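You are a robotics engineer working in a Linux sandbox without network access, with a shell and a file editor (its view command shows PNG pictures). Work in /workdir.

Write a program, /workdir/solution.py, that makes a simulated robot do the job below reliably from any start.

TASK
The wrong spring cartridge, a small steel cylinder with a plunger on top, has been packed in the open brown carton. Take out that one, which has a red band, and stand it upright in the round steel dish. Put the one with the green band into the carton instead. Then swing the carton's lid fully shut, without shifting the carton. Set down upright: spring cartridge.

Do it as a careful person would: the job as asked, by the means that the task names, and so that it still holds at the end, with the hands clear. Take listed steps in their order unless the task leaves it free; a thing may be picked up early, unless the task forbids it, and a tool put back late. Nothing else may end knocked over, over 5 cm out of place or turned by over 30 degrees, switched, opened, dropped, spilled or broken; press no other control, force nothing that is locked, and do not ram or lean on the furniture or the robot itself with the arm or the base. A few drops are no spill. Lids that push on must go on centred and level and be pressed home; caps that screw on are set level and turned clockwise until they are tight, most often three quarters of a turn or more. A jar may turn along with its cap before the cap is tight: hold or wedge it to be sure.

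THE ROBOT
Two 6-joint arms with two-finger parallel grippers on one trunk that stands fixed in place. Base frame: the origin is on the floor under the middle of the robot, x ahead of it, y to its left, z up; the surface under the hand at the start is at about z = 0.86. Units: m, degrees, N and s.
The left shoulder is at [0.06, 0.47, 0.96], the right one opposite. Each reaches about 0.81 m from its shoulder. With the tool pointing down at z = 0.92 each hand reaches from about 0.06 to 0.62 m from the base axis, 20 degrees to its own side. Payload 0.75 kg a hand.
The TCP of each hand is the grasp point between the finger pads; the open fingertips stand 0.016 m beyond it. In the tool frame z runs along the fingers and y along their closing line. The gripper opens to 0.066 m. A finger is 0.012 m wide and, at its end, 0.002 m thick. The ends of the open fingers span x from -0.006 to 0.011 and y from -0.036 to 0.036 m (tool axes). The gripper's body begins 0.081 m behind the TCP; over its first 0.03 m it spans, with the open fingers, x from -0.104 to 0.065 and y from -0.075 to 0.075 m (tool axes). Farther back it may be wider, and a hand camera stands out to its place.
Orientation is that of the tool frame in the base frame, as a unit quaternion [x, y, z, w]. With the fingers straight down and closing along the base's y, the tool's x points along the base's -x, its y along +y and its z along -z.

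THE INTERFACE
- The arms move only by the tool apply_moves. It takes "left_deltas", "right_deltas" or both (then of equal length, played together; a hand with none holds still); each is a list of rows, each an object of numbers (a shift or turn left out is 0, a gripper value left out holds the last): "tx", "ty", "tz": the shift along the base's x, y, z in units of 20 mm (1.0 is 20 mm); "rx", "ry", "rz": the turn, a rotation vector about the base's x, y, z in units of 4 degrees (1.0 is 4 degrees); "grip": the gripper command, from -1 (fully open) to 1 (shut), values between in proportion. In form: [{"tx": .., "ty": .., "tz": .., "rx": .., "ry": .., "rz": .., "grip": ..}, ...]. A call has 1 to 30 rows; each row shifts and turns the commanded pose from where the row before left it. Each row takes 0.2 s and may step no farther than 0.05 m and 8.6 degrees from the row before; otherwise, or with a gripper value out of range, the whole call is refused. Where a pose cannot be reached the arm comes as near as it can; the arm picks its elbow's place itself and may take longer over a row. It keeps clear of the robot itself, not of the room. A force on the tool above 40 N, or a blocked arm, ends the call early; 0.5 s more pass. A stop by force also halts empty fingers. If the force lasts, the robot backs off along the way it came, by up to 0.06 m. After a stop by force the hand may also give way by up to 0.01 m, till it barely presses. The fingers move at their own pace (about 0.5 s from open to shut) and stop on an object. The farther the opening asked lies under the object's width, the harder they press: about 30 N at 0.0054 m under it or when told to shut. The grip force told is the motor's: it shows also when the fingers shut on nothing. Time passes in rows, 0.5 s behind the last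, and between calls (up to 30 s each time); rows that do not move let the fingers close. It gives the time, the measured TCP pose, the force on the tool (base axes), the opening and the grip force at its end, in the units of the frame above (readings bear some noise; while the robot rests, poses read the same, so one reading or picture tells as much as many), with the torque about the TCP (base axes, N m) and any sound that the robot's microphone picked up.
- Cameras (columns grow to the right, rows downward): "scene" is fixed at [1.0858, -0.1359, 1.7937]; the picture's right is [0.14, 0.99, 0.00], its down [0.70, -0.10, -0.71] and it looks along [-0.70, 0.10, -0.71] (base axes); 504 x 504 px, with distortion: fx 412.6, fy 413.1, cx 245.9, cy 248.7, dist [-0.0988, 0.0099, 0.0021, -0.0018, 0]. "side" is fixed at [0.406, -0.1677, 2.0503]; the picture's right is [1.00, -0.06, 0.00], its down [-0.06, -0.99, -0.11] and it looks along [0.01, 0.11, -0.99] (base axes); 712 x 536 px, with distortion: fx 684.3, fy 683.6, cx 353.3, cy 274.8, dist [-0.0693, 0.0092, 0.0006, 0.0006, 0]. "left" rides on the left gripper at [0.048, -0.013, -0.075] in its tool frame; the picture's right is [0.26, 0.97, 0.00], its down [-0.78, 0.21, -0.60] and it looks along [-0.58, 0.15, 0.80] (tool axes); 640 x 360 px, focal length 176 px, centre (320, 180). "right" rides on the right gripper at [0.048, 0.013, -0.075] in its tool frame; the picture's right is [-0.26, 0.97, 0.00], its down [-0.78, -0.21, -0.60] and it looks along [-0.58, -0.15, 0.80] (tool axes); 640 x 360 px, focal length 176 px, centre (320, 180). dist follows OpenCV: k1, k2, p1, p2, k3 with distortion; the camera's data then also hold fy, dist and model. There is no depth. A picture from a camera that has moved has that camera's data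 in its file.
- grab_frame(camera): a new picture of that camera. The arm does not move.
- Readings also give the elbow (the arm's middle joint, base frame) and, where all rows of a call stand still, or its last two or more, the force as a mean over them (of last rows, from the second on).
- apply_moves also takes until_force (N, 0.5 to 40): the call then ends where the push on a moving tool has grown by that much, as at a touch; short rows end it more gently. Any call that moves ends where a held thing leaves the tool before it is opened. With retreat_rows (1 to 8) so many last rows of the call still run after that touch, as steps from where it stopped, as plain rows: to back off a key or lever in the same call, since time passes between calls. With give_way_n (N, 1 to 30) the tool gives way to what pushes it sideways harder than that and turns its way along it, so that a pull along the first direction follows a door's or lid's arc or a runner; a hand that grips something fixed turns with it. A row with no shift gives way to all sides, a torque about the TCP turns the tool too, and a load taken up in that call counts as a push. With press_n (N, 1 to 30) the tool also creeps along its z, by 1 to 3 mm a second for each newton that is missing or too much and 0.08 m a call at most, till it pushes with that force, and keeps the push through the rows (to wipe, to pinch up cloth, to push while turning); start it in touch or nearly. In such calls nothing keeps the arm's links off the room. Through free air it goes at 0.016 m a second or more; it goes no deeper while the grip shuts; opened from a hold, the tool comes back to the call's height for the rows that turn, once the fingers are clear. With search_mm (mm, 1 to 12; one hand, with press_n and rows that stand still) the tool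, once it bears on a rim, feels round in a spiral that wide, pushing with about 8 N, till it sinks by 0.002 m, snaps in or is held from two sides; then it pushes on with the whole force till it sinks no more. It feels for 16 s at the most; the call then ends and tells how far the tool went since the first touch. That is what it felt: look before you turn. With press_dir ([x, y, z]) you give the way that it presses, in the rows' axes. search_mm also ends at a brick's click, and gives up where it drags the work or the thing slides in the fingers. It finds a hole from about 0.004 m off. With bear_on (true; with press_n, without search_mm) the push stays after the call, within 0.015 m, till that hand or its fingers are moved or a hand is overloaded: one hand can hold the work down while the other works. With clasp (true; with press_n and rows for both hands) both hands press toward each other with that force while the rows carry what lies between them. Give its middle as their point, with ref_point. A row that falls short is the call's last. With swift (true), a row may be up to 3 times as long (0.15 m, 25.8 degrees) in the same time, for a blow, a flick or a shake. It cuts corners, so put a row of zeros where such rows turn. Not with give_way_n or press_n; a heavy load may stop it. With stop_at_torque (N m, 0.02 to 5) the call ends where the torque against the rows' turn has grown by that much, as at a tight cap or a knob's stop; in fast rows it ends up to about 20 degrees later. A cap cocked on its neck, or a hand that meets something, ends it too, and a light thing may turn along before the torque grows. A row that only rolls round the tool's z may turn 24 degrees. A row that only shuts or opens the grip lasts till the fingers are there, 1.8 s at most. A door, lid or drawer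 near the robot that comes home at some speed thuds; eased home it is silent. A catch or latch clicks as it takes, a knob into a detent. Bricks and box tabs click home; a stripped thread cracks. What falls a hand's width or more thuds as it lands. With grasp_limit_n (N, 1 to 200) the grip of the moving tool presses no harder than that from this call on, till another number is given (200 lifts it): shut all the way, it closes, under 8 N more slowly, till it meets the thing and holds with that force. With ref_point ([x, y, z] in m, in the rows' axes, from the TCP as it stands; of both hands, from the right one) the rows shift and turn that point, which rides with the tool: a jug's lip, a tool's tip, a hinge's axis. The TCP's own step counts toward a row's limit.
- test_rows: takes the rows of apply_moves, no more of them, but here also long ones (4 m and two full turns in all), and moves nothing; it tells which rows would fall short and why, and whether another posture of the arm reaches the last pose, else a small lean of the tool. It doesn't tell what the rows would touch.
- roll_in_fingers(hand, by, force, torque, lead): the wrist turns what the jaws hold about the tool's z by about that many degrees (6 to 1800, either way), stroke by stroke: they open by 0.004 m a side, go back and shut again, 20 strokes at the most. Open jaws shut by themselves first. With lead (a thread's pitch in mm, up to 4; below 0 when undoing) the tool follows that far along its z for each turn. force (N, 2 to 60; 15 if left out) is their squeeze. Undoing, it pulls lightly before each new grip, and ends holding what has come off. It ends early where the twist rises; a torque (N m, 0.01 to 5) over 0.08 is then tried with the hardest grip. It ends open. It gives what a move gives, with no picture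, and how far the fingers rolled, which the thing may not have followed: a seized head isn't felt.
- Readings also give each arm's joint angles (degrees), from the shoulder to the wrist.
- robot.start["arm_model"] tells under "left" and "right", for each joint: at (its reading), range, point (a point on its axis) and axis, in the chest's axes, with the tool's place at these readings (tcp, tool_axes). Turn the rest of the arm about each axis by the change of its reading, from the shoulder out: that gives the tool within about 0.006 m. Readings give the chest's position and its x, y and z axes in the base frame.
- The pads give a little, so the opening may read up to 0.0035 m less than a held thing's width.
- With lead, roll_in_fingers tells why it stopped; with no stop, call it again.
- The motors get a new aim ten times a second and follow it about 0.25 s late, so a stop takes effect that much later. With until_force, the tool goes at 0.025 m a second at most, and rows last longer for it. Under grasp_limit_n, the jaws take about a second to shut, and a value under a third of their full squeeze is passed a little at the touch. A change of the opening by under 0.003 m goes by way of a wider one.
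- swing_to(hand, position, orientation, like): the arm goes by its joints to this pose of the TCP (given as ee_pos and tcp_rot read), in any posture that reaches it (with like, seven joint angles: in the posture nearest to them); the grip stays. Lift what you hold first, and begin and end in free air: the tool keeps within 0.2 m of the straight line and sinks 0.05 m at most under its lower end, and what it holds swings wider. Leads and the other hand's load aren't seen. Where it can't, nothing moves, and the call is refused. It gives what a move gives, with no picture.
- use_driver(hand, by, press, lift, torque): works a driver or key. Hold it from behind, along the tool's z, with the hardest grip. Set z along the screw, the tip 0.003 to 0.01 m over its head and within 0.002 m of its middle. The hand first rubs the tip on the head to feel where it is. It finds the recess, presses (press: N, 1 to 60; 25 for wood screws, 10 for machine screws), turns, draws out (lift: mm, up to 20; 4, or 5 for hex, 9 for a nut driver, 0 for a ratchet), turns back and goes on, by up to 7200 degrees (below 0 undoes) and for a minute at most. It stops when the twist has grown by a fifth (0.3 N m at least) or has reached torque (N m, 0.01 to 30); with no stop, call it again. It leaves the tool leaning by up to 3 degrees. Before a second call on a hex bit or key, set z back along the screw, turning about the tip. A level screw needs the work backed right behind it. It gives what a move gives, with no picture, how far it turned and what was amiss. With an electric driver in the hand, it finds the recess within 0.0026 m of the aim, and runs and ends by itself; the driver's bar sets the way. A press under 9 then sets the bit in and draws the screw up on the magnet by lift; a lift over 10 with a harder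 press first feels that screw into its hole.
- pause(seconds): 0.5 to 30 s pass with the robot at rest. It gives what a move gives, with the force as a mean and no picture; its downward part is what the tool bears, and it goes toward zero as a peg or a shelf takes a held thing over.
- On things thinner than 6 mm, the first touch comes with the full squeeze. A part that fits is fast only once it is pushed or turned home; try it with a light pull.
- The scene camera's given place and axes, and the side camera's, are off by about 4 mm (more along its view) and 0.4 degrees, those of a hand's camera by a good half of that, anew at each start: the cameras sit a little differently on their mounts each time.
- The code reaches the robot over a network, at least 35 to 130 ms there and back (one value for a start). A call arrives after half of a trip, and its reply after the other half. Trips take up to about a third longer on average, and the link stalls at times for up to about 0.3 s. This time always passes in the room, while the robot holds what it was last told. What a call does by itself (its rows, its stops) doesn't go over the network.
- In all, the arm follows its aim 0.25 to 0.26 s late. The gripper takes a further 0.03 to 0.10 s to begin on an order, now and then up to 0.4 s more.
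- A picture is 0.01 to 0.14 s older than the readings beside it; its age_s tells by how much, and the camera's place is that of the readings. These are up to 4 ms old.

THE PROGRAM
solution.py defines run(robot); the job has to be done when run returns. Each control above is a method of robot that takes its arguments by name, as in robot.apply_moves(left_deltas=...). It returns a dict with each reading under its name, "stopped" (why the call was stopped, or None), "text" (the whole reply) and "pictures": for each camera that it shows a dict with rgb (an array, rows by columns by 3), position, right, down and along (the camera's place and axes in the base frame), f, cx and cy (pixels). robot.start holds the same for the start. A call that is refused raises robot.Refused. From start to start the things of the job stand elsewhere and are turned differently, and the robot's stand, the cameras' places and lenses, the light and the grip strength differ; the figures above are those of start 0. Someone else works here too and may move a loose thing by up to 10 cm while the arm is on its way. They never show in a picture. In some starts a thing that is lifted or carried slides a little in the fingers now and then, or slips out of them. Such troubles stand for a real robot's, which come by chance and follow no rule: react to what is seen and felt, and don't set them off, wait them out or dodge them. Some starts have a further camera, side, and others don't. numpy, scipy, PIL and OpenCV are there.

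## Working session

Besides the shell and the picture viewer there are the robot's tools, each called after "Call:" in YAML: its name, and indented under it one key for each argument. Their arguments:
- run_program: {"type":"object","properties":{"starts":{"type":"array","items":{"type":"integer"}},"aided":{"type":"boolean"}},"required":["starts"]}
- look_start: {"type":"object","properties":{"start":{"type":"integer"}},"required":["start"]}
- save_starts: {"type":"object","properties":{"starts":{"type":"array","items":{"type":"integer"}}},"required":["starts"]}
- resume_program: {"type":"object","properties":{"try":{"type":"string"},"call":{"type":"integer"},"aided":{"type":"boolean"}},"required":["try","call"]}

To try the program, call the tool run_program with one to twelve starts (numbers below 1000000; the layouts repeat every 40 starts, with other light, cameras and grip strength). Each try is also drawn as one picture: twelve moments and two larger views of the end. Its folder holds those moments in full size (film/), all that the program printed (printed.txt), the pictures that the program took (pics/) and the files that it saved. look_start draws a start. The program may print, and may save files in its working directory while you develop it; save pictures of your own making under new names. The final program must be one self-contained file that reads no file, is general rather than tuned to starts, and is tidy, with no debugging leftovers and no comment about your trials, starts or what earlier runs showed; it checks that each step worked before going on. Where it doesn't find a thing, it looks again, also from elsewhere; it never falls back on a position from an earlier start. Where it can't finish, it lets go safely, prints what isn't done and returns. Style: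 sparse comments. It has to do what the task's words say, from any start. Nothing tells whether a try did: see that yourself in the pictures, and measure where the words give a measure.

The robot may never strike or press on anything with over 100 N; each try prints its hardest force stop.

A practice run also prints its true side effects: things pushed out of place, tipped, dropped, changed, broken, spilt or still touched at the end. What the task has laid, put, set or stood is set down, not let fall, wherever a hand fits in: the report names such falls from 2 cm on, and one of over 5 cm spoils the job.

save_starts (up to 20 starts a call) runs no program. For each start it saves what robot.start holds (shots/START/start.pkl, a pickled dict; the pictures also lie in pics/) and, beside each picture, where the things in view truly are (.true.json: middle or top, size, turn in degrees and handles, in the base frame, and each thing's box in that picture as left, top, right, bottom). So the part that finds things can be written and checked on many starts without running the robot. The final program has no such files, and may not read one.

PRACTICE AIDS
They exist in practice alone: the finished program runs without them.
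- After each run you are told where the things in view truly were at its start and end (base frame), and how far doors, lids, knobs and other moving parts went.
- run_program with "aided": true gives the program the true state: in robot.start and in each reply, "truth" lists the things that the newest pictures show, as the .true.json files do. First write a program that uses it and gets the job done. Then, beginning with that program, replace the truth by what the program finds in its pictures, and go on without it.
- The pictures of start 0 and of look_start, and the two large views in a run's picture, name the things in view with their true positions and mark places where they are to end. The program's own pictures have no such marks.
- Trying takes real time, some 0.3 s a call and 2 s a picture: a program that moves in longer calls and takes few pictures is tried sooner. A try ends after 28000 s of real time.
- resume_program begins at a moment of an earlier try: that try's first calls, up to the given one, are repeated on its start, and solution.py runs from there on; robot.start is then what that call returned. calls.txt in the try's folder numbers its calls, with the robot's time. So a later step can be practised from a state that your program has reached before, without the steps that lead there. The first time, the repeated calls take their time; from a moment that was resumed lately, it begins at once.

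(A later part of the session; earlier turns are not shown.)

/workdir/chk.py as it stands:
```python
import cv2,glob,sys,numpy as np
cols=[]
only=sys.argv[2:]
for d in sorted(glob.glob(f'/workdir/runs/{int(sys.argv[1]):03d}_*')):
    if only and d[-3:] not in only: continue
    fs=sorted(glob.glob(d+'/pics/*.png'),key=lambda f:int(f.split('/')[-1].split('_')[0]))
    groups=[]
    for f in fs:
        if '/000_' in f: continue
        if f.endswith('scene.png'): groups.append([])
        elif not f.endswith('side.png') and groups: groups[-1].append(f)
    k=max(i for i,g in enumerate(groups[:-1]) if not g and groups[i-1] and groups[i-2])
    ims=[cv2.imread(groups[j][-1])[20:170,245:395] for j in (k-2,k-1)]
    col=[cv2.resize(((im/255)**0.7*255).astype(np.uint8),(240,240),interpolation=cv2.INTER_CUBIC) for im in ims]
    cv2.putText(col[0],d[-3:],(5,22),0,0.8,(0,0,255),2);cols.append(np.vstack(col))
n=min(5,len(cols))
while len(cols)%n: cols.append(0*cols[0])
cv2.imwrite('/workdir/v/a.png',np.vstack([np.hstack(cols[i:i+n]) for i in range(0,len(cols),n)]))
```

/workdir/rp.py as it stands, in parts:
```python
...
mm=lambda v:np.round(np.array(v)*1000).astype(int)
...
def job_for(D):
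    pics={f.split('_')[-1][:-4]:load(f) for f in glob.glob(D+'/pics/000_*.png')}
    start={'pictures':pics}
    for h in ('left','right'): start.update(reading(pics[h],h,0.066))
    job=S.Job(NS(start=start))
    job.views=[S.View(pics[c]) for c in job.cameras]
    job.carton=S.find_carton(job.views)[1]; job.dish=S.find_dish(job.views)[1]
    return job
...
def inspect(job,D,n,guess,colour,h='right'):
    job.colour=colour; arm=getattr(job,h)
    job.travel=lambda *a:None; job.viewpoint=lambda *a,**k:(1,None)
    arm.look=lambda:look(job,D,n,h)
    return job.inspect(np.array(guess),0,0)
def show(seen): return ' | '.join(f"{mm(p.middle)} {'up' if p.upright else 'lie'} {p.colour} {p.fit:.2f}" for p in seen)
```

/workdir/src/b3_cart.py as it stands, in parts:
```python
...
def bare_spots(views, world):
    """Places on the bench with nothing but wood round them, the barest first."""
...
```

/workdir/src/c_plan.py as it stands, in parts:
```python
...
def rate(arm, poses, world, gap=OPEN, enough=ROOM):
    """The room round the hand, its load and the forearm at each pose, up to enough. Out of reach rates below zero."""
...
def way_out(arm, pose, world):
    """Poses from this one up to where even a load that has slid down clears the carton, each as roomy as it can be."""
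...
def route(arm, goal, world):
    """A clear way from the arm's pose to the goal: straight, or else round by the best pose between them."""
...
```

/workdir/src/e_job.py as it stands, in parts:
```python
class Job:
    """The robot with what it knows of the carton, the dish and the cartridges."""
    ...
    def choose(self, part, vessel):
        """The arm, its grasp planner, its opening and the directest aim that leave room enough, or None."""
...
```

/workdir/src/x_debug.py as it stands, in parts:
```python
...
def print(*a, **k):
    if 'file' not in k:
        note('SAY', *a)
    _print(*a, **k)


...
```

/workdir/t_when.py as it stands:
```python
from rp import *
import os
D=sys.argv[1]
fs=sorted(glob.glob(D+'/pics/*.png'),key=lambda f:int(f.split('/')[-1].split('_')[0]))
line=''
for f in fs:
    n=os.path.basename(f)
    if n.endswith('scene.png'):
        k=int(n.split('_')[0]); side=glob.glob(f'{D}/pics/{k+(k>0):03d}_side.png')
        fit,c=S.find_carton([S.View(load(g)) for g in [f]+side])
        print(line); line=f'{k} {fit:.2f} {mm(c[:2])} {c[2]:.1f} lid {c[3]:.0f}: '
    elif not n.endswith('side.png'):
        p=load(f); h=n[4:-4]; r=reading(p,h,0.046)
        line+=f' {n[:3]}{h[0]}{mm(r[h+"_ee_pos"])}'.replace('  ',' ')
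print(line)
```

```bash
cd /workdir && python chk.py 63 712 720 721 722 723 724 726 727 728 729; cat src/a_base.py src/c_plan.py
```

```text
"""Swap the spring cartridge in the carton for the right one, then shut the lid.

A pose is (x, y, z, yaw, lean, tilt) of the TCP; the carton is (x, y, yaw, lid angle). Units: m and degrees.
"""
import itertools
import re
from functools import partial
from types import SimpleNamespace

import cv2
import numpy as np
from scipy.spatial.transform import Rotation

TABLE, FAR = 0.86, 9.0
UP = np.array([0.0, 0.0, 1.0])

# Carton: half length, half width, height, card thickness, lid length. The hinge is on its +y side.
HX, HY, HIGH, CARD, LID = 0.119, 0.0825, 0.112, 0.003, 0.166
DISH_RADIUS, DISH_HIGH, DISH_INNER, DISH_FLOOR = 0.075, 0.042, 0.063, 0.014
# Cartridge: the height of its middle, standing and lying; from there, its band, and (radius, from, to) of its
# hexagonal foot, its body, and the plunger's stem and head.
STANDING, LYING, BODY, BAND = 0.016, 0.012, 0.011, (0.001, 0.006)
SHAPE = ((0.013, -STANDING, -0.009), (BODY, -0.009, 0.011), (0.0036, 0.011, 0.0215), (0.0065, 0.0215, 0.024))
HEAD = np.mean(SHAPE[3][1:])
RESTING = [UP] + [np.array([0.996 * np.cos(a), 0.996 * np.sin(a), -0.09]) for a in np.radians(range(0, 360, 15))]

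SHOULDER = {'left': np.array([0.06, 0.47, 0.96]), 'right': np.array([0.06, -0.47, 0.96])}
UPPER_ARM, FOREARM, WRIST = 0.3058, 0.3, 0.2
# The fingers' openings: the widest, the usual one, and one that takes a cartridge lengthwise.
MAX_GAP, OPEN, AGAPE = 0.066, 0.046, 0.057
# Tool frame: where a held cartridge's middle belongs, the fingertips, the camera, a place in its clear view.
PINCH, TIP, CAMERA, SIGHT = np.array([[0.0025, 0, 0.013], [0.0025, 0, 0.016], [0.048, 0, -0.075], [0.005, 0, 0.17]])
# An aim tells where a cartridge is to be set down, and how high its middle then rests. These are for detours.
STAND, LAY, LAY_INSIDE = ('bench', STANDING), ('bench', LYING), ('carton', LYING)
# A cartridge is held by its body or, where room is short, this much higher by the plunger's head.
HOLDS = (0.0, 0.017)
# Poses are rated by the room round the hand, up to ROOM, less costs, as for each degree that a cartridge is set askew.
# What is lacking to TIGHT counts thrice.
ROOM, TIGHT, SLANT_COST = 0.02, 0.004, 6e-4
# The way down to a cartridge or its place has about so many levels, this far apart.
TOP, LEVEL = 9, 0.015
# How far off a hand may be (shifts and turns) at a first look and at a later one; its sag per reach squared.
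WIDE, NARROW, SAG = (0.012, 0.012, 0.004, 3, 3, 3), (0.003, 0.003, 0.002, 1, 1, 1), 0.075
LEANS, TILTS = np.arange(-48, 49, 4), (-12, -6, 0, 6, 12)


class Setback(Exception):
    """A step went wrong and is worth another try."""


class Failed(Exception):
    """The job can't be finished."""


def first(entry):
    return entry[0]


def unit(v):
    return v / np.maximum(np.linalg.norm(v, axis=-1, keepdims=True), 1e-9)


def turn(axis, degrees):
    return Rotation.from_euler(axis, degrees, degrees=True).as_matrix()


def tool_axes(angles):
    """All zero is fingers down. Lean swings their tips out toward the heading yaw, tilt swings them sideways."""
    return turn('ZYX', np.asarray(angles) * (1, -1, 1)) * (-1, 1, -1)


def grid(*ranges):
    return np.stack(np.meshgrid(*ranges, indexing='ij'), -1).reshape(-1, len(ranges))


def box_points(low, high, step=11):
    """Points along the edges of a box."""
    points = grid(*[np.linspace(a, b, int(np.ceil((b - a) / step)) + 1) for a, b in zip(low, high)])
    return points[((points == low) | (points == high)).sum(1) >= 2]


def hand_points(hand, gap):
    """Points on the gripper's rail, body, cameras and fingers, in its tool frame. The last eight are its tips."""
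    parts = [box_points((-18, -75, -101), (18, 75, -75)),
             box_points((-38, -20, -135), (28, 20, -92), 22),
             box_points((-22, -30, -215), (22, 30, -135), 30),
             box_points((-8, -8, -8), (8, 8, 8), 16) @ turn('y', -36).T + (54, 13 if hand == 'right' else -13, -83),
             box_points((-21, -21, -13), (21, 21, 13), 14) @ turn('y', 25).T + (-83, 0, -117)]
    for z, low, high, thick in ((-58, -29, 26, 27), (-42, -26, 26, 25), (-28, -21, 21, 20), (-14, -15, 16, 14),
                                (1, -10, 12, 8), (16, -4, 8, 2)):
        parts.append([(x, side * (gap * 500 + y), z) for x in (low, high) for y in (0, thick) for side in (-1, 1)])
    return np.vstack(parts) / 1000


def box_distance(*beyond):
    """Signed distance from a box, given how far beyond its faces the points lie along each axis."""
    outside = np.sqrt(sum(np.maximum(b, 0) ** 2 for b in beyond))
    return outside + np.minimum(np.maximum.reduce(beyond), 0)


def clearance(points, world):
    """Least distance of each set of points from the carton's walls and lid, the dish and the idle cartridge.

    Beyond the walls, as seen from a set's last point, all counts as solid, so that no set can straddle them.
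    """
    x, y, z = np.moveaxis(carton_frame(points, world.carton).astype(np.float32), -1, 0)
    # Nothing is known of the bench far behind the lid, where tall things may stand.
    unknown = box_distance(0.09 - x, 0.17 - y, z - 0.3)
    x, y, z = np.abs(x), y - HY, z - HIGH
    cos, sin = float(np.cos(np.radians(world.carton[3]))), float(np.sin(np.radians(world.carton[3])))
    along, inward = z * sin - y * cos, -z * cos - y * sin
    outward = box_distance(x - HX, np.abs(y + HY) - HY) + CARD / 2
    flaps = np.abs(inward - 0.012) - 0.012
    radius = np.linalg.norm(points[..., :2] - world.dish, axis=-1)

    def sheet(offset, side, backing):
        return np.abs(offset + backing * np.sign(side)) - backing - 0.7 * CARD

    lid = box_distance(x - HX, np.abs(along - LID / 2) - LID / 2, sheet(inward, inward.mean(-1, keepdims=True), 0.012))
    return np.minimum.reduce([
        unknown, box_distance(sheet(outward, outward[..., -1:], 1), z - CARD * (np.abs(x - HX) < 2 * CARD)),
        # A slight push near the hinge swings the lid far, so it is given a wider berth.
        np.minimum(lid, 1.4 * lid - 0.008),
        box_distance(x - 0.072, np.abs(along - 0.161) - CARD, flaps),
        box_distance(np.abs(x - 0.115) - CARD, np.abs(along - 0.085) - 0.068, flaps),
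        box_distance(np.abs(radius - DISH_RADIUS + 0.006) - 0.006, z + HIGH - DISH_HIGH),
        *(np.linalg.norm(points - middle, axis=-1) - 0.024 for middle in world.bystanders())]).min(-1)


def posture(hand, position, axes):
    """How far the arm stays inside its reach and its joints' ranges (10 degrees count as 0.01), and its forearm."""
    z = axes[..., 2]
    wrist = position - WRIST * z - SHOULDER[hand]
    span = np.linalg.norm(wrist, axis=-1, keepdims=True)
    out = unit(wrist * (1, 1, 0))
    bend = (UPPER_ARM ** 2 + span ** 2 - FOREARM ** 2) / (2 * UPPER_ARM * span)
    rise = np.arcsin(wrist[..., 2:] / span) + np.arccos(np.clip(bend, -1, 1))
    forearm = unit(wrist - UPPER_ARM * (np.cos(rise) * out + np.sin(rise) * UP))
    hinge = unit(np.cross(forearm, z))
    pitch, roll, twist = (np.degrees(np.arccos(np.clip((a * b).sum(-1), -1, 1)))
                          for a, b in ((forearm, z), (hinge, axes[..., 1]), (hinge, np.cross(UP, out))))
    bracket = 0.083 * z - 0.085 * axes[..., 0]
    to_forearm = np.linalg.norm(bracket - np.minimum((bracket * forearm).sum(-1, keepdims=True), 0) * forearm, axis=-1)
    margin = np.minimum.reduce([0.594 - span[..., 0], span[..., 0] - 0.2, to_forearm - 0.065,
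                                (119 - pitch) / 1000, (pitch - 15) / 1000, (164 - roll) / 1000, (78 - twist) / 1000])
    return margin, (SHOULDER[hand] + wrist)[:, None] - np.arange(0, 0.25, 0.03)[:, None] * forearm[:, None]


def rate(arm, poses, world, gap=OPEN, enough=ROOM):
    """The room round the hand, its load and the forearm at each pose, up to enough. Out of reach rates below zero."""
    axes = tool_axes(poses[:, 3:])
    margin, forearm = posture(arm.hand, poses[:, :3] - arm.shift, arm.twist.T @ axes)
    rating = np.where(margin < 0, 5 * margin - 0.03, 0.1 * np.minimum(margin - 0.01, 0))
    near = margin > -0.005
    frames, origins = axes[near].transpose(0, 2, 1), poses[near, None, :3]
    cloud = hand_points(arm.hand, gap) @ frames + origins
    height = (cloud[..., 2] - TABLE - DISH_FLOOR * (np.linalg.norm(cloud[..., :2] - world.dish, axis=-1) < DISH_INNER)
              - CARD * (np.abs(carton_frame(origins, world.carton)[..., :2]) < (HX, HY)).all(-1))
    room = [clearance(cloud, world), clearance(forearm[near], world) - 0.03,
            height[:, :-8].min(1) + 0.005, 5 * height[:, -8:].min(1)]
    if arm.load is not None:
        room.append(clearance(np.array([arm.load.middle - 0.008 * arm.load.axis]) @ frames + origins, world) - 0.017)
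    rating[near] += np.minimum(np.minimum.reduce(room), enough)
    return rating


def bearing(hand, point):
    x, y, _ = point - SHOULDER[hand]
    return np.degrees(np.arctan2(y, x))


def farthest_shoulder(points):
    return np.maximum(*(np.linalg.norm(points - shoulder, axis=-1) for shoulder in SHOULDER.values()))


def trials(arm, spots, leans=LEANS, tilts=(0,)):
    """Poses at these spots, at all yaws that the wrist allows."""
    yaws = np.arange(-160, 161, 10)
    return np.vstack([grid(*spot[:, None], bearing(arm.hand, spot) + yaws, leans, tilts) for spot in spots])


def anchored(rows, anchor):
    """The hand's poses that bring the anchor (a point in its tool frame) to each row's place."""
    return np.c_[rows[:, :3] - tool_axes(rows[:, 3:]) @ anchor, rows[:, 3:]]


def strain(arm, pose):
    """A cost of stretching the arm, as its joints' friction then reads as a force that can stop it."""
    span = np.linalg.norm(pose[..., :3] - WRIST * tool_axes(pose[..., 3:])[..., 2] - SHOULDER[arm.hand], axis=-1)
    return (0.25 if arm.strained else 0.12) * np.maximum(span - 0.55, 0)


def roomiest(arm, world, rows, anchor, cost, spread=None, gap=OPEN):
    """The rating and the pose of the hand that is best at these trial poses of the anchor, or within spread of them."""
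    def score(rows):
        scores = -cost(rows) - 1e-5 * np.abs(rows[:, 3] - arm.pose[3])
        worth = scores >= scores.max() - 2 * ROOM
        poses = anchored(rows[worth], anchor)
        room = rate(arm, poses, world, gap)
        shunned = sum((np.abs(poses - pose) < (0.03, 0.03, 0.01, 15, 10, 10)).all(1) for pose in world.shunned)
        scores[worth] += room + 2 * np.minimum(room - TIGHT, 0) - 0.003 * shunned - strain(arm, poses)
        return np.where(worth, scores, -np.inf)

    scores = score(rows)
    found = [(scores.max(), rows[np.argmax(scores)])]
    if spread is not None:
        found = [climb(score, rows[i], spread, 6, 80)[::-1] for i in peaks(rows[:, 3:], scores, 3, 25)]
    rating, row = max(found, key=first)
    pose = anchored(row[None], anchor)[0]
    return rating + strain(arm, pose), pose


def stance(axis):
    """The lean at which a cartridge stands upright that is held with this axis (tool frame)."""
    return np.degrees(np.arctan2(-axis[..., 0], -axis[..., 2]))


def way_out(arm, pose, world):
    """Poses from this one up to where even a load that has slid down clears the carton, each as roomy as it can be."""
    path = [pose]
    while path[-1][2] < TABLE + HIGH + (0.05 if arm.load is None else 0.075):
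        last = path[-1]
        # A load near the bench's edge is drawn in over the bench.
        inward = 0.025 * (arm.load is not None and len(path) > 1 and last[0] < world.carton[0] - HX)
        plain = last + (inward, 0, LEVEL, 0, 0, 0)
        if rate(arm, plain[None], world)[0] > ROOM - 1e-4:
            path.append(plain)
            continue
        sideways = (0,) if len(path) < 3 else (-0.005, 0, 0.005)
        steps = grid((-0.012, -0.006, -0.003, 0, 0.003, 0.006, 0.012), sideways, (LEVEL,),
                     (-5, 0, 5), (-3, 0, 3), (-2, 0, 2))
        effort = np.abs(steps) @ (0.04, 0.06, 0, 4e-5, 1.6e-4, 1.6e-4)
        steps[:, :3] = steps[:, :3] @ turn('z', last[3]).T
        path.append((last + steps)[np.argmax(rate(arm, last + steps, world) - effort)])


def between(corners):
    """Poses in short steps along the straight lines through the corners."""
    path = [corners[0]]
    for a, b in zip(corners, corners[1:]):
        count = int(max(np.linalg.norm((b - a)[:3]) / 0.03, np.linalg.norm((b - a)[3:]) / 7))
        path.extend(np.linspace(a, b, count + 2)[1:])


def route(arm, goal, world):
    """A clear way from the arm's pose to the goal: straight, or else round by the best pose between them."""
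    start, gap = arm.pose, arm.gap + 0.003
    enough = rate(arm, np.array([start, goal]), world, gap).min() - 0.003
    middle, shares = (start + goal) / 2, np.linspace(0, 1, 13)[1:, None, None]

    def score(vias):
        poses = np.concatenate([end + shares * (vias - end) for end in (start, goal)])
        rooms = rate(arm, poses.reshape(-1, 6), world, gap, 2 * ROOM).reshape(len(poses), -1)
        detour = np.abs(vias - middle) @ (0.02, 0.02, 0.02, 5e-5, 5e-5, 3e-4)
        return rooms.min(0) + rooms.mean(0) - detour - np.maximum(min(start[2], goal[2]) - vias[:, 2], 0)

    ways = []
    for spread in (0, 1, 2.5):
        path = between([start, goal])
        if spread:
            scatter = spread * np.array((0.05, 0.05, 0.04, 15, 12, 3))
            via = climb(score, middle + (0, 0, 0.03, 0, 0, 0), scatter, 6, 64)[0]
            path = between([start, via, via, goal])
        ways.append((rate(arm, path, world, gap).min(), path))
        if ways[-1][0] > enough:
            break
    room, path = max(ways, key=first)
    if room < min(enough, 0.01):
        raise Setback('there is no clear way')
    return path
```

```bash
cd /workdir && cat src/d_arm.py; cat src/x_debug.py; cat rp.py; cat ed.py
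```

```text
class Arm:
    """One arm. Its soft joints trail the aim, and the hand lies off its readings by a shift and a twist."""

    def __init__(self, robot, hand):
        self.robot, self.hand = robot, hand
        self.shift, self.twist = np.zeros(3), np.eye(3)
        self.load, self.strained = None, False
        self.read(robot.start)
        self.rebase()
        self.home = self.pose
        self.mount = fit_mount(View(robot.start['pictures'][hand]), self.position, self.axes, self.gap)

    def read(self, reply):
        self.reading = np.array(reply[self.hand + '_ee_pos']), Rotation.from_quat(reply[self.hand + '_tcp_rot'])
        self.gap, self.force = reply[self.hand + '_finger_gap'], reply[self.hand + '_wrist_force']

    def rebase(self):
        """Take the pose and the aim from where the hand is."""
        yaw, lean, tilt = Rotation.from_matrix(self.axes * (-1, 1, -1)).as_euler('ZYX', degrees=True)
        ahead = bearing(self.hand, self.position)
        self.aim, self.pose = self.reading, np.r_[self.position, ahead + (yaw - ahead + 180) % 360 - 180, -lean, tilt]

    @property
    def position(self):
        return self.reading[0] + self.shift

    @property
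    def axes(self):
        return self.twist @ self.reading[1].as_matrix()

    def as_read(self, pose):
        return pose[:3] - self.shift, Rotation.from_matrix(self.twist.T @ tool_axes(pose[3:]))

    def send(self, aims, step=0.035, gap=None, rest=1, **options):
        """Move the aim through (position, rotation) pairs, passing over those that are out of reach."""
        rows, begun = [], []
        for i, aim in enumerate(aims):
            shift, spin = aim[0] - self.aim[0], (aim[1] * self.aim[1].inv()).as_rotvec(degrees=True)
            count = max(1, int(np.ceil(max(np.linalg.norm(shift) / step, np.linalg.norm(spin) / 8))))
            values = np.r_[shift / 0.02, spin / 4] / count
            rows += [dict(zip(('tx', 'ty', 'tz', 'rx', 'ry', 'rz'), values.tolist())) for _ in range(count)]
            begun += [i + 1] * count
            self.aim = aim
        rows += [{'tx': 0.0} for _ in range(rest)]
        if gap is not None:
            rows[0]['grip'] = 1 - 2 * gap / MAX_GAP
        for start in range(0, len(rows), 30):
            try:
                reply = self.robot.apply_moves(**{self.hand + '_deltas': rows[start:start + 30]}, **options)
            except self.robot.Refused as refusal:
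                self.rebase()
                raise Setback(refusal) from refusal
            self.read(reply)
            self.check(reply['stopped'])
            short = re.search(r'out of reach.*?row (\d+)', reply['text'])
            if short and start + int(short[1]) <= len(begun):
                self.aim = self.reading
                return self.send(aims[begun[start + int(short[1]) - 1]:], step, None, rest)

    def check(self, stopped):
        if stopped:
            self.rebase()
            self.strained |= 'force' in stopped
        if self.load is not None and self.gap < 0.005:
            self.load, stopped = None, 'the cartridge slipped out of the fingers'
        if stopped:
            raise Setback(stopped)

    def settle(self):
        """In free air the robot's own aim lies close over the hand, whatever stops have done to the reckoning."""
        sag = min(0.005 + SAG * np.sum((self.position - SHOULDER[self.hand])[:2] ** 2), 0.025)
        lead = np.clip(self.aim[0] - self.reading[0], (-0.008, -0.008, 0), (0.008, 0.008, sag))
        self.aim = self.reading[0] + lead, self.aim[1]

    def follow(self, path, **options):
        self.pose = path[-1]
        self.send([self.as_read(pose) for pose in path], **options)

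    def reach(self, pose, within=0.003, tries=4):
        """Move the aim by what is missing, till the hand is at the pose."""
        self.pose = pose
        position, rotation = self.as_read(pose)
        last = np.zeros(3)
        for tried in itertools.count():
            shift, spin = position - self.reading[0], rotation * self.reading[1].inv()
            if max(np.linalg.norm(shift), 0.06 * spin.magnitude()) < within or tried == tries:
                return
            # A stretched arm overshoots.
            last = shift * (0.5 if shift @ last < 0 else 1)
            lead = np.clip(self.aim[0] + last - position, -0.015, (0.015, 0.015, 0.03))
            lead_spin = np.clip((spin * self.aim[1] * rotation.inv()).as_rotvec(), -0.1, 0.1)
            self.send([(position + lead, Rotation.from_rotvec(lead_spin) * rotation)], step=0.012)

    def sink(self, height):
        """Sink in a few short steps to this height, or till the hand bears on the floor."""
        for _ in range(4):
            if self.position[2] > height + 0.0015 and self.force[2] < 14:
                self.send([(self.aim[0] - 0.003 * UP, self.aim[1])], step=0.004)

    def touch_down(self, height, stalls=2, creep=0.001):
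        """Sink in short steps till the hand stalls at about this height. False if it meets nothing."""
        stalled = 0
        for _ in range(30):
            above = self.position[2] - height
            if stalled == stalls or self.aim[0][2] < self.reading[0][2] - 0.018:
                return True
            if above < -0.03:
                break
            self.send([(self.aim[0] - np.clip(above - 0.006, 0.0025, 0.008) * UP, self.aim[1])], step=0.004)
            stalled = stalled + 1 if above < 0.006 and height + above - self.position[2] < creep else 0
        return False

    def rock(self, angle):
        self.send([(self.aim[0], self.aim[1] * Rotation.from_matrix(turn('x', way * angle))) for way in (-1, 1, 0)])

    def grip(self, gap, force=200):
        self.send([], gap=gap, rest=3, grasp_limit_n=force)

    def look(self):
        return View(self.robot.grab_frame(camera=self.hand)['pictures'][self.hand], self)

    def correct(self, view, shift, twist):
        """Take up the height and the twist that a picture showed; the rest of the shift is the landmark's."""
        view.move(shift * UP, twist)
        self.shift, self.twist = self.shift + shift * UP, twist @ self.twist




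import pickle, traceback, time
_run = run
LOG, TRUTH, T = [], {}, [0.0]
np.set_printoptions(precision=1, suppress=True, linewidth=200)
_out, _calls = open('trace.txt', 'w'), open('moves.txt', 'w', buffering=1)


def note(*a):
    print('%6.1f' % T[0], *a, file=_out, flush=True)


def mm(v):
    return (np.asarray(v) * 1000).round().astype(int)


def aim_text(a):
    return {STAND: 'stand', LAY: 'lay', LAY_INSIDE: 'layin'}.get(a, a[0])


def pose_text(p):
    return f'{mm(p[:3])}{p[3:].round().astype(int)}'


class Spy:
    def __init__(self, robot):
        self._r, self.start, self.Refused, self.calls = robot, robot.start, robot.Refused, 0
        if 'left' not in robot.start['pictures']:
            self.start = dict(robot.start, pictures={c: robot.grab_frame(camera=c)['pictures'][c] for c in ('scene', 'side', 'left', 'right')})
        if NOSIDE:
            self.start = dict(self.start, pictures={c: p for c, p in self.start['pictures'].items() if c != 'side'})
        self.eat(robot.start)

    def eat(self, r):
        T[0] = r.get('t', T[0])
        if 'truth' in r:
            TRUTH['parts'] = [(mm(t['centre']).tolist(), t['tilt']) for t in r['truth'] if t['name'] == 'spring cartridge']
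            for t in r['truth']:
                if t['name'] == 'parts carton': TRUTH['carton'] = mm(t['centre'][:2]).tolist() + [t['yaw']]
                if t['name'] == 'dish': TRUTH['dish'] = mm(t['top'][:2]).tolist()
                if t['name'] == 'carton lid': TRUTH['lid'] = t['now']

    def __getattr__(self, name):
        def call(**k):
            r = getattr(self._r, name)(**k)
            self.calls += 1
            self.eat(r)
            if name == 'grab_frame':
                LOG.append(dict(t=T[0], call=self.calls, camera=k['camera'], picture=r['pictures'][k['camera']], truth=dict(TRUTH), fits=[]))
                note(f'#{len(LOG) - 1} call {self.calls}', k['camera'], TRUTH)
            else:
                h = 'left' if 'left_deltas' in k else 'right'
                print(self.calls, T[0], h, len(k.get(h + '_deltas', [])), mm(r[h + '_ee_pos']), r[h + '_finger_gap'], r[h + '_gripper_force'], r[h + '_wrist_force'], r[h + '_joint angles'], r.get('stopped'), TRUTH, file=_calls)
            if 'out of reach' in r.get('text', ''): note('!! short', re.search('can: (.*)', r['text'])[1][:60])
            heard = [l for l in r.get('text', '').split('\n') if 'heard' in l]
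            if r.get('stopped') or heard: note('   !!', r.get('stopped'), heard)
            return r
        return call


def wrap(owner, name, after, before=None):
    f = getattr(owner, name) if owner else globals()[name]
    def g(*a, **k):
        if before: before(*a)
        r = f(*a, **k)
        after(r, *a)
        return r
    setattr(owner, name, g) if owner else globals().__setitem__(name, g)


def _look(v, arm):
    LOG[-1].update(arm=SimpleNamespace(position=arm.position, axes=arm.axes, gap=arm.gap, shift=arm.shift, twist=arm.twist))
    note('   at', mm(arm.position), 'want', pose_text(arm.pose), 'dz', mm(arm.shift[2]), 'E', Rotation.from_matrix(arm.twist).as_rotvec(degrees=True), 'gap', arm.gap)


def _hand(r, view, edges, spread):
    LOG[-1]['fits'].append(view.pixels((edges[0] - view.tcp - r[0]) @ r[1] + view.tcp))
    note('   hand', mm(r[0]), Rotation.from_matrix(r[1]).as_rotvec(degrees=True), round(r[2], 2))


def _cart(r, view, middle, axis, *a):
    B = np.c_[(*across(r[1]), r[1])]
    LOG[-1]['fits'].append(view.pixels(cartridge_edges((view.position - r[0]) @ B)[0] @ B.T + r[0]))
    note('   cart', mm(r[0]), 'moved', mm(r[0] - middle), 'axis', (r[1] * 57).round(), 'fit', round(r[2], 2), 'red', round(r[3], 2))


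wrap(Arm, 'look', _look)
wrap(None, 'fit_hand', _hand)
wrap(None, 'fit_cartridge', _cart)
wrap(None, 'find_carton', lambda r, *a: note('carton', mm(r[1][:2]), r[1][2:], round(r[0], 2)))
wrap(None, 'find_dish', lambda r, *a: note('dish', mm(r[1]), round(r[0], 2)))
wrap(None, 'likely_spots', lambda r, *a: note('   spots', [mm(p[:2]).tolist() for p in r]))
wrap(None, 'way_out', lambda r, arm, p, w: len(r) > 2 and note('   way', pose_text(r[0]), pose_text(r[-1]), mm(rate(arm, r, w))))
wrap(None, 'route', lambda r, arm, g, w: note('   route', arm.hand, pose_text(g), len(r), mm(rate(arm, r, w, arm.gap).min())))
wrap(Job, 'sight_lid', lambda r, j: note('lidseen', j.carton[3], TRUTH.get('lid'), 'open', round(OPENFIT[-1], 2)))
OPENFIT = []
wrap(None, 'open_lid', lambda r, *a: OPENFIT.append(r[0]))

wrap(Arm, 'reach', lambda r, arm, p, w=0.003, *a: (r := np.linalg.norm(arm.position - p[:3])) > max(w, 0.005) and note('   reach off', mm(r), mm(arm.position - p[:3]), pose_text(p)))
wrap(Arm, 'grip', lambda r, arm, g, *f: note('grip', g, arm.gap, mm(arm.position)))
wrap(Arm, 'touch_down', lambda r, arm, h, *a: note('touch', mm(arm.position[2] - h), 'load' if r else 'NOSTALL', arm.load and (mm(arm.load.middle).tolist(), int(stance(arm.load.axis)))))
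wrap(Job, 'grasp_pose', lambda r, j, arm, part, hold, *s: note('   grasp', arm.hand, hold, mm(r[0]), pose_text(r[1])))
wrap(Job, 'drop_pose', lambda r, j, arm, aim: note('   drop', aim_text(aim), mm(r[0]), pose_text(r[1])))
wrap(Job, 'choose', lambda r, *a: note('choose', r and (r[0].hand[0], 'head' if r[1].args[2] else 'body', aim_text(r[3]) + '*' * r[1].args[4], mm(r[1]()[0]))))
wrap(Job, 'locate', lambda r, *a: note('found', r.colour, mm(r.middle), (r.axis * 10).round(), round(r.fit, 2)))
for _n in ('pick', 'put', 'survey', 'swing_lid', 'press_lid'):
    wrap(Job, _n, lambda r, *a: None, lambda *a, n=_n: note('BEGIN', n))
_print = print


def print(*a, **k):
    if 'file' not in k:
        note('SAY', *a)
    _print(*a, **k)


DROPS, NOSIDE, BLIND, WIDELID = 0, 0, 0, 0
if BLIND:
    _spots = likely_spots
    likely_spots = lambda views, world, near=None: [] if near is None else _spots(views, world, near)
_lower, _dropped = Job.lower, [0]


def lower(self, arm, plan, sight, lowest):
    if lowest and _dropped[0] < DROPS and abs(stance(arm.load.axis)) < 30 and self.vessel_at(arm.position) == ('carton' if self.colour == 'red' else None):
        _dropped[0] += 1
        rng = np.random.default_rng(int(1e6 * abs(self.dish[0])))
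        up = way_out(arm, arm.pose, self)
        self.thread(arm, up[1:])
        path = route(arm, way_out(arm, plan(), self)[-1], self)
        k = rng.integers(1, len(path))
        arm.follow(path[:k], rest=0)
        note('DROP', k, len(path))
        arm.follow(path[k:k + 3], gap=0.04)
        arm.grip(0)
    return _lower(self, arm, plan, sight, lowest)


Job.lower = lower


def _deliver(self, *a):
    if _dropped[0]: return True
    _dropped[0] = 1
    self.survey()
    arm = self.right
    arm.grip(0)
    goal = np.random.default_rng(int(1e6 * abs(self.dish[0]))).uniform(135, 185)
    a = np.linspace(85, goal, 12)
    path = anchored(np.c_[self.on_lid(-0.05, 0.055, a), np.full(12, 65), np.interp(a, (110, 170), (45, 30)), 0 * a], TIP)
    self.travel(arm, path[0] + (0, -0.02, 0.03, 0, 0, 0))
    arm.follow(path, step=0.006)
    arm.follow([path[-1] + (0, -0.03, 0.06, 0, 0, 0)])
    self.carton[3] = goal
    note('SAY opened', TRUTH['lid'])
    return True


if WIDELID: Job.deliver = _deliver


def run(robot):
    spy = Spy(robot)
    try:
        _run(spy)
    except Exception:
        note(traceback.format_exc())
        print(traceback.format_exc()[-300:])
    finally:
        note('DONE', spy.calls, TRUTH)
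        for l in LOG:
            l['picture'] = dict(l['picture'], rgb=cv2.imencode('.png', np.asarray(l['picture']['rgb']))[1])
        pickle.dump(LOG, open('log.pkl', 'wb'))
# offline replay helpers for an undebugged try
import sys,json,cv2,glob,pickle,numpy as np
import solution as S
from scipy.spatial.transform import Rotation as R
from types import SimpleNamespace as NS
mm=lambda v:np.round(np.array(v)*1000).astype(int)
def load(f):
    d=json.load(open(f.replace('.png','.json'))); d['rgb']=cv2.imread(f)[...,::-1]; return d
st=pickle.load(open(sorted(glob.glob('shots/*/start.pkl'))[0],'rb'))
MOUNT={}
for h in ('left','right'):
    A=R.from_quat(st[h+'_tcp_rot']).as_matrix(); p=st['pictures'][h]
    MOUNT[h]=((np.array(p['position'])-st[h+'_ee_pos'])@A, np.array([p['right'],p['down'],p['along']])@A)
def reading(pic,h,gap):
    C=np.array([pic['right'],pic['down'],pic['along']]); A=R.from_matrix(C.T@MOUNT[h][1])
    return {h+'_ee_pos':np.array(pic['position'])-A.apply(MOUNT[h][0]),h+'_tcp_rot':A.as_quat(),h+'_finger_gap':gap,h+'_wrist_force':[0,0,0]}
def job_for(D):
    pics={f.split('_')[-1][:-4]:load(f) for f in glob.glob(D+'/pics/000_*.png')}
    start={'pictures':pics}
    for h in ('left','right'): start.update(reading(pics[h],h,0.066))
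    job=S.Job(NS(start=start))
    job.views=[S.View(pics[c]) for c in job.cameras]
    job.carton=S.find_carton(job.views)[1]; job.dish=S.find_dish(job.views)[1]
    return job
def look(job,D,n,h='right',gap=0.046):
    pic=load(f'{D}/pics/{n:03d}_{h}.png'); arm=getattr(job,h); arm.read(reading(pic,h,gap))
    return S.View(pic,arm)
def inspect(job,D,n,guess,colour,h='right'):
    job.colour=colour; arm=getattr(job,h)
    job.travel=lambda *a:None; job.viewpoint=lambda *a,**k:(1,None)
    arm.look=lambda:look(job,D,n,h)
    return job.inspect(np.array(guess),0,0)
def show(seen): return ' | '.join(f"{mm(p.middle)} {'up' if p.upright else 'lie'} {p.colour} {p.fit:.2f}" for p in seen)
def sub(f,a,b,n=1):
    f='/workdir/src/'+f
    s=open(f).read();assert a in s,(f,a);open(f,'w').write(s.replace(a,b) if n==0 else s.replace(a,b,n))
def swap(f,a,b,new):
    f='/workdir/src/'+f
    s=open(f).read();i=s.index(a);j=s.index(b,i+1) if b else len(s);open(f,'w').write(s[:i]+new+s[j:])
```

View /workdir/runs/063_start725/film.png

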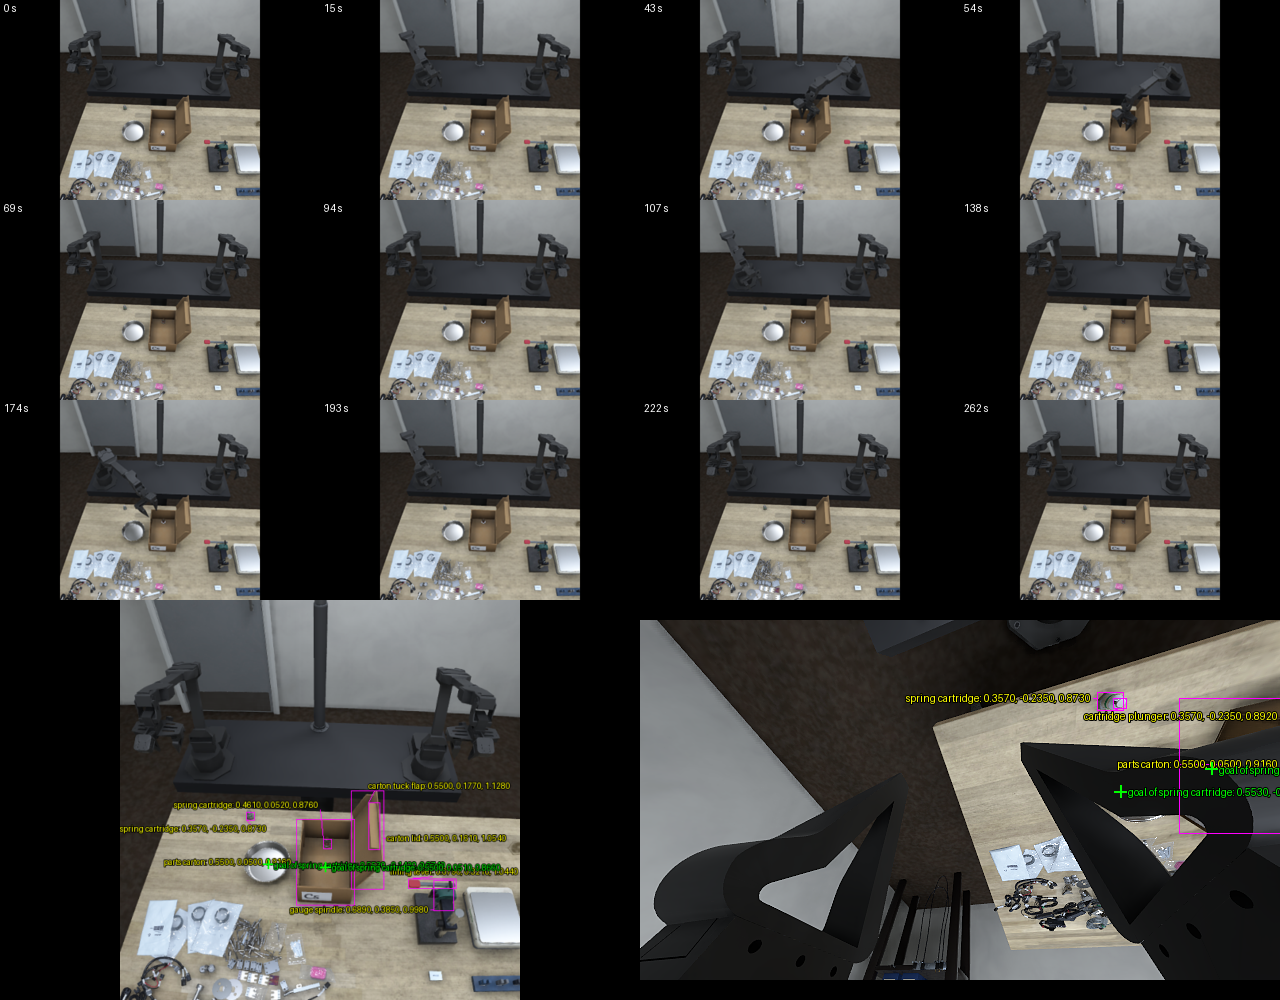

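```bash
cd /workdir && cat > t_725.py <<'E'
from rp import *
import time
D='runs/063_start725'
job=job_for(D)
print(job.carton, job.dish, job.cameras)
job.colour='red'
job.parts={'green':NS(middle=np.array([.357,-.235,.876]),axis=S.UP,upright=True),'red':NS(middle=np.array([.461,.052,.879]),axis=S.UP,upright=True)}
job.bare=S.bare_spots(job.views,job)
pt=lambda p:f'{mm(p[:3])}{p[3:].round().astype(int)}'
gp=S.Job.grasp_pose
def g(self,arm,part,hold,sf,anyw,op):
    r=gp(self,arm,part,hold,sf,anyw,op); print('  grasp',arm.hand,hold,anyw,mm(r[0]),pt(r[1])); return r
S.Job.grasp_pose=g
t=time.time()
c=job.choose(job.parts['red'],'dish'); print(c and (c[0].hand,c[2],c[3]),time.time()-t)
arm,plan=c[0],c[1]
p=plan()[1]; w=S.way_out(arm,p,job)
for q,r in zip(w,S.rate(arm,w,job)): print(pt(q),mm(r))
try:
    r=S.route(arm,w[-1],job); print(len(r), mm(S.rate(arm,r,job)))
except Exception as e: print(e)
E
python t_725.py; python t_when.py runs/063_start725 | tail -40
```

```text
[ 5.46883425e-01  5.12397781e-02 -2.49839323e-01  1.10000000e+02] [ 0.55086106 -0.14245885] ['scene', 'side']
  grasp right 0.0 False -87 [467  46 891][62 28 15]
  grasp left 0.0 False -159 [459  52 892][-179    1    1]
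  grasp right 0.017 False -65 [459  49 909][ 0 20 15]
  grasp left 0.017 False -154 [463  52 909][0 3 0]
  grasp right 0.0 False -87 [463  47 891][67 30 13]
  grasp left 0.0 False -32 [460  52 892][-180    0    0]
  grasp right 0.017 False -69 [459  49 909][ 0 20 15]
  grasp left 0.017 False -17 [463  52 909][0 3 0]
  grasp right 0.0 True -87 [463  47 891][67 30 13]
  grasp left 0.0 True -32 [460  52 892][-180    0    0]
  grasp right 0.017 True -69 [459  49 909][ 0 20 15]
  grasp left 0.017 True -17 [463  52 909][0 3 0]
('left', 0.046, ('bench', 0.016)) 10.049277067184448
  grasp left 0.017 False -17 [463  52 909][0 3 0]
[463  52 909][0 3 0] 2
[469  52 924][0 6 0] 5
[481  52 939][ 0  9 -2] 10
[478  47 954][-5  9 -4] 17
[478  47 969][-10  12  -4] 19
[475  47 984][-15  15  -4] 20
[472  48 999][-15  15  -4] 20
[ 472   48 1014][-15  18  -4] 20
[ 466   50 1029][-20  18  -4] 20
39 [20 20 20 20 20 20 20 20 20 20 20 20 20 20 20 20 20 20 20 20 19 19 20 20
 20 20 20 20 20 20 20 20 20 20 20 20 20 18 20]

0 0.75 [547  51] -0.2 lid 110:  000l[ 302 468 1158] 000r[ 301 -472 1158]
1 0.76 [547  51] -0.3 lid 110:  006r[ 471  -6 1015] 010r[ 290 -289 1017] 013r[ 488 -31 1015] 022l[ 537  55 1029] 027l[546 60 992] 031l[555 48 954]
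44 0.75 [547  51] -0.3 lid 110:  049r[ 491 -16 1021]
57 0.75 [547  51] -0.3 lid 110:  062r[ 441 -19 1032] 065r[ 288 -289 1018] 067r[ 478 -191 1031] 071r[ 487 -35 1018]
76 0.75 [547  51] -0.2 lid 110:  080r[ 444 -22 1033] 083r[ 290 -289 1020] 085r[ 478 -190 1032] 089r[ 487 -32 1020]
94 0.75 [547  51] -0.3 lid 110:  098r[ 441 -17 1036] 101r[ 292 -287 1022] 103r[ 480 -190 1032] 107r[ 487 -33 1017]
112 0.75 [547  51] -0.3 lid 110:  116r[ 442 -17 1034] 119r[ 291 -287 1020] 122r[ 482 -193 1038] 125r[ 488 -34 1020]
```

View /workdir/v/a.png

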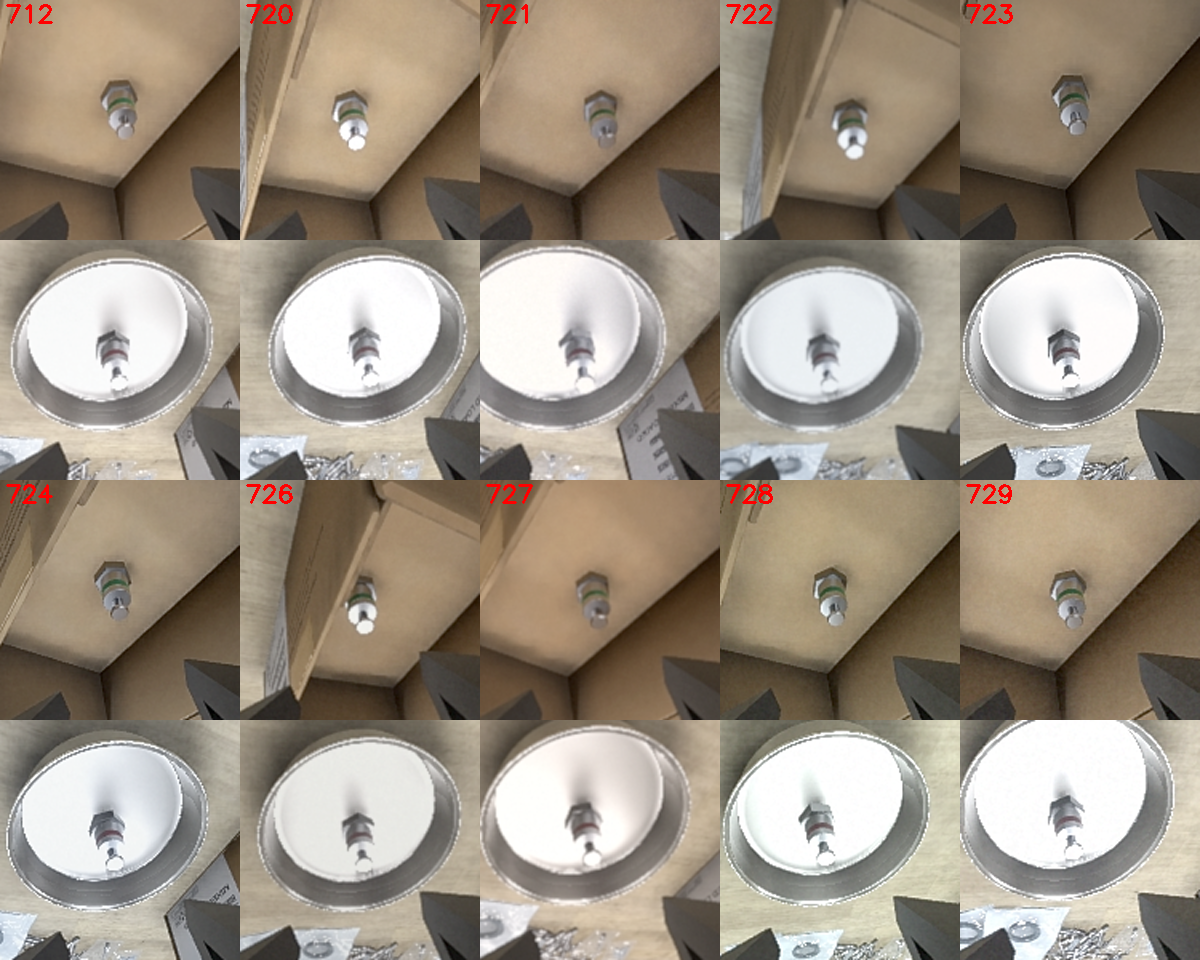

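```bash
cd /workdir && ls runs/063_start725/pics | grep -v json | tr '\n' ' '; cat > t_725b.py <<'E'
from rp import *
D='runs/063_start725'
job=job_for(D)
job.parts={'green':NS(middle=np.array([.357,-.235,.876]),axis=S.UP,upright=True)}
for n,guess in ((13,[.547,.051,.879]),(49,[.547,.051,.879]),(62,[.461,.052,.879]),(71,[.547,.051,.879]),(80,[.461,.052,.879]),(89,[.547,.051,.879])):
    print(n, show(inspect(job,D,n,guess,'red')), job.carton, mm(job.right.shift))
ims=[cv2.imread(f'{D}/pics/{n:03d}_right.png') for n in (49,62,71,80)]
cv2.imwrite('v/b.png',np.vstack([np.hstack(ims[:2]),np.hstack(ims[2:])]))
E
python t_725b.py; sed -n 25,70p runs/063_start725/calls.txt | cut -c1-200
```

```text
000_left.png 000_right.png 000_scene.png 000_side.png 001_scene.png 002_side.png 006_right.png 010_right.png 013_right.png 022_left.png 027_left.png 031_left.png 044_scene.png 045_side.png 049_right.png 057_scene.png 058_side.png 062_right.png 065_right.png 067_right.png 071_right.png 076_scene.png 077_side.png 080_right.png 083_right.png 085_right.png 089_right.png 094_scene.png 095_side.png 098_right.png 101_right.png 103_right.png 107_right.png 112_scene.png 113_side.png 116_right.png 119_right.png 122_right.png 125_right.png 13 [556  42 879] up red 0.68 [ 5.53429921e-01  4.25386259e-02 -2.49839323e-01  1.10000000e+02] [ 0  0 -2]
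49 [467  40 878] up red 0.56 [ 5.54106700e-01  3.53186780e-02 -2.49839323e-01  1.10000000e+02] [0 0 3]
62  [ 5.53195419e-01  3.33562915e-02 -2.49839323e-01  1.10000000e+02] [0 0 1]
71 [468  46 877] up red 0.55 [ 5.53862328e-01  4.25603245e-02 -2.49839323e-01  1.10000000e+02] [ 0  0 -2]
80  [ 5.52575095e-01  3.66550966e-02 -2.49839323e-01  1.10000000e+02] [0 0 1]
89 [464  46 878] up red 0.60 [ 5.46378385e-01  4.39127456e-02 -2.49839323e-01  1.10000000e+02] [0 0 2]
25 52.3 s grab_frame
26 54.2 s apply_moves
27 55.4 s apply_moves
28 56.3 s apply_moves
29 57.5 s apply_moves
30 58.6 s apply_moves
31 59.8 s apply_moves
32 60.9 s apply_moves
33 67.8 s apply_moves
34 68.6 s apply_moves
35 68.6 s grab_frame
36 68.7 s grab_frame
37 74.7 s apply_moves
38 75.8 s apply_moves
39 75.8 s grab_frame
40 87.0 s apply_moves
41 88.3 s apply_moves
42 89.2 s apply_moves
43 90.2 s apply_moves
44 94.3 s apply_moves
45 95.1 s grab_frame
46 95.2 s grab_frame
47 101.0 s apply_moves
48 101.9 s apply_moves
49 102.0 s grab_frame
50 106.8 s apply_moves
51 106.8 s grab_frame
52 110.7 s apply_moves
53 110.7 s grab_frame
54 117.0 s apply_moves
55 118.0 s apply_moves
56 118.0 s grab_frame
57 130.7 s apply_moves
58 132.3 s apply_moves
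59 136.6 s apply_moves
60 137.5 s grab_frame
61 137.6 s grab_frame
62 143.6 s apply_moves
63 144.6 s apply_moves
64 144.6 s grab_frame
65 149.5 s apply_moves
66 149.6 s grab_frame
67 153.9 s apply_moves
68 154.0 s grab_frame
69 160.8 s apply_moves
70 161.7 s apply_moves
```

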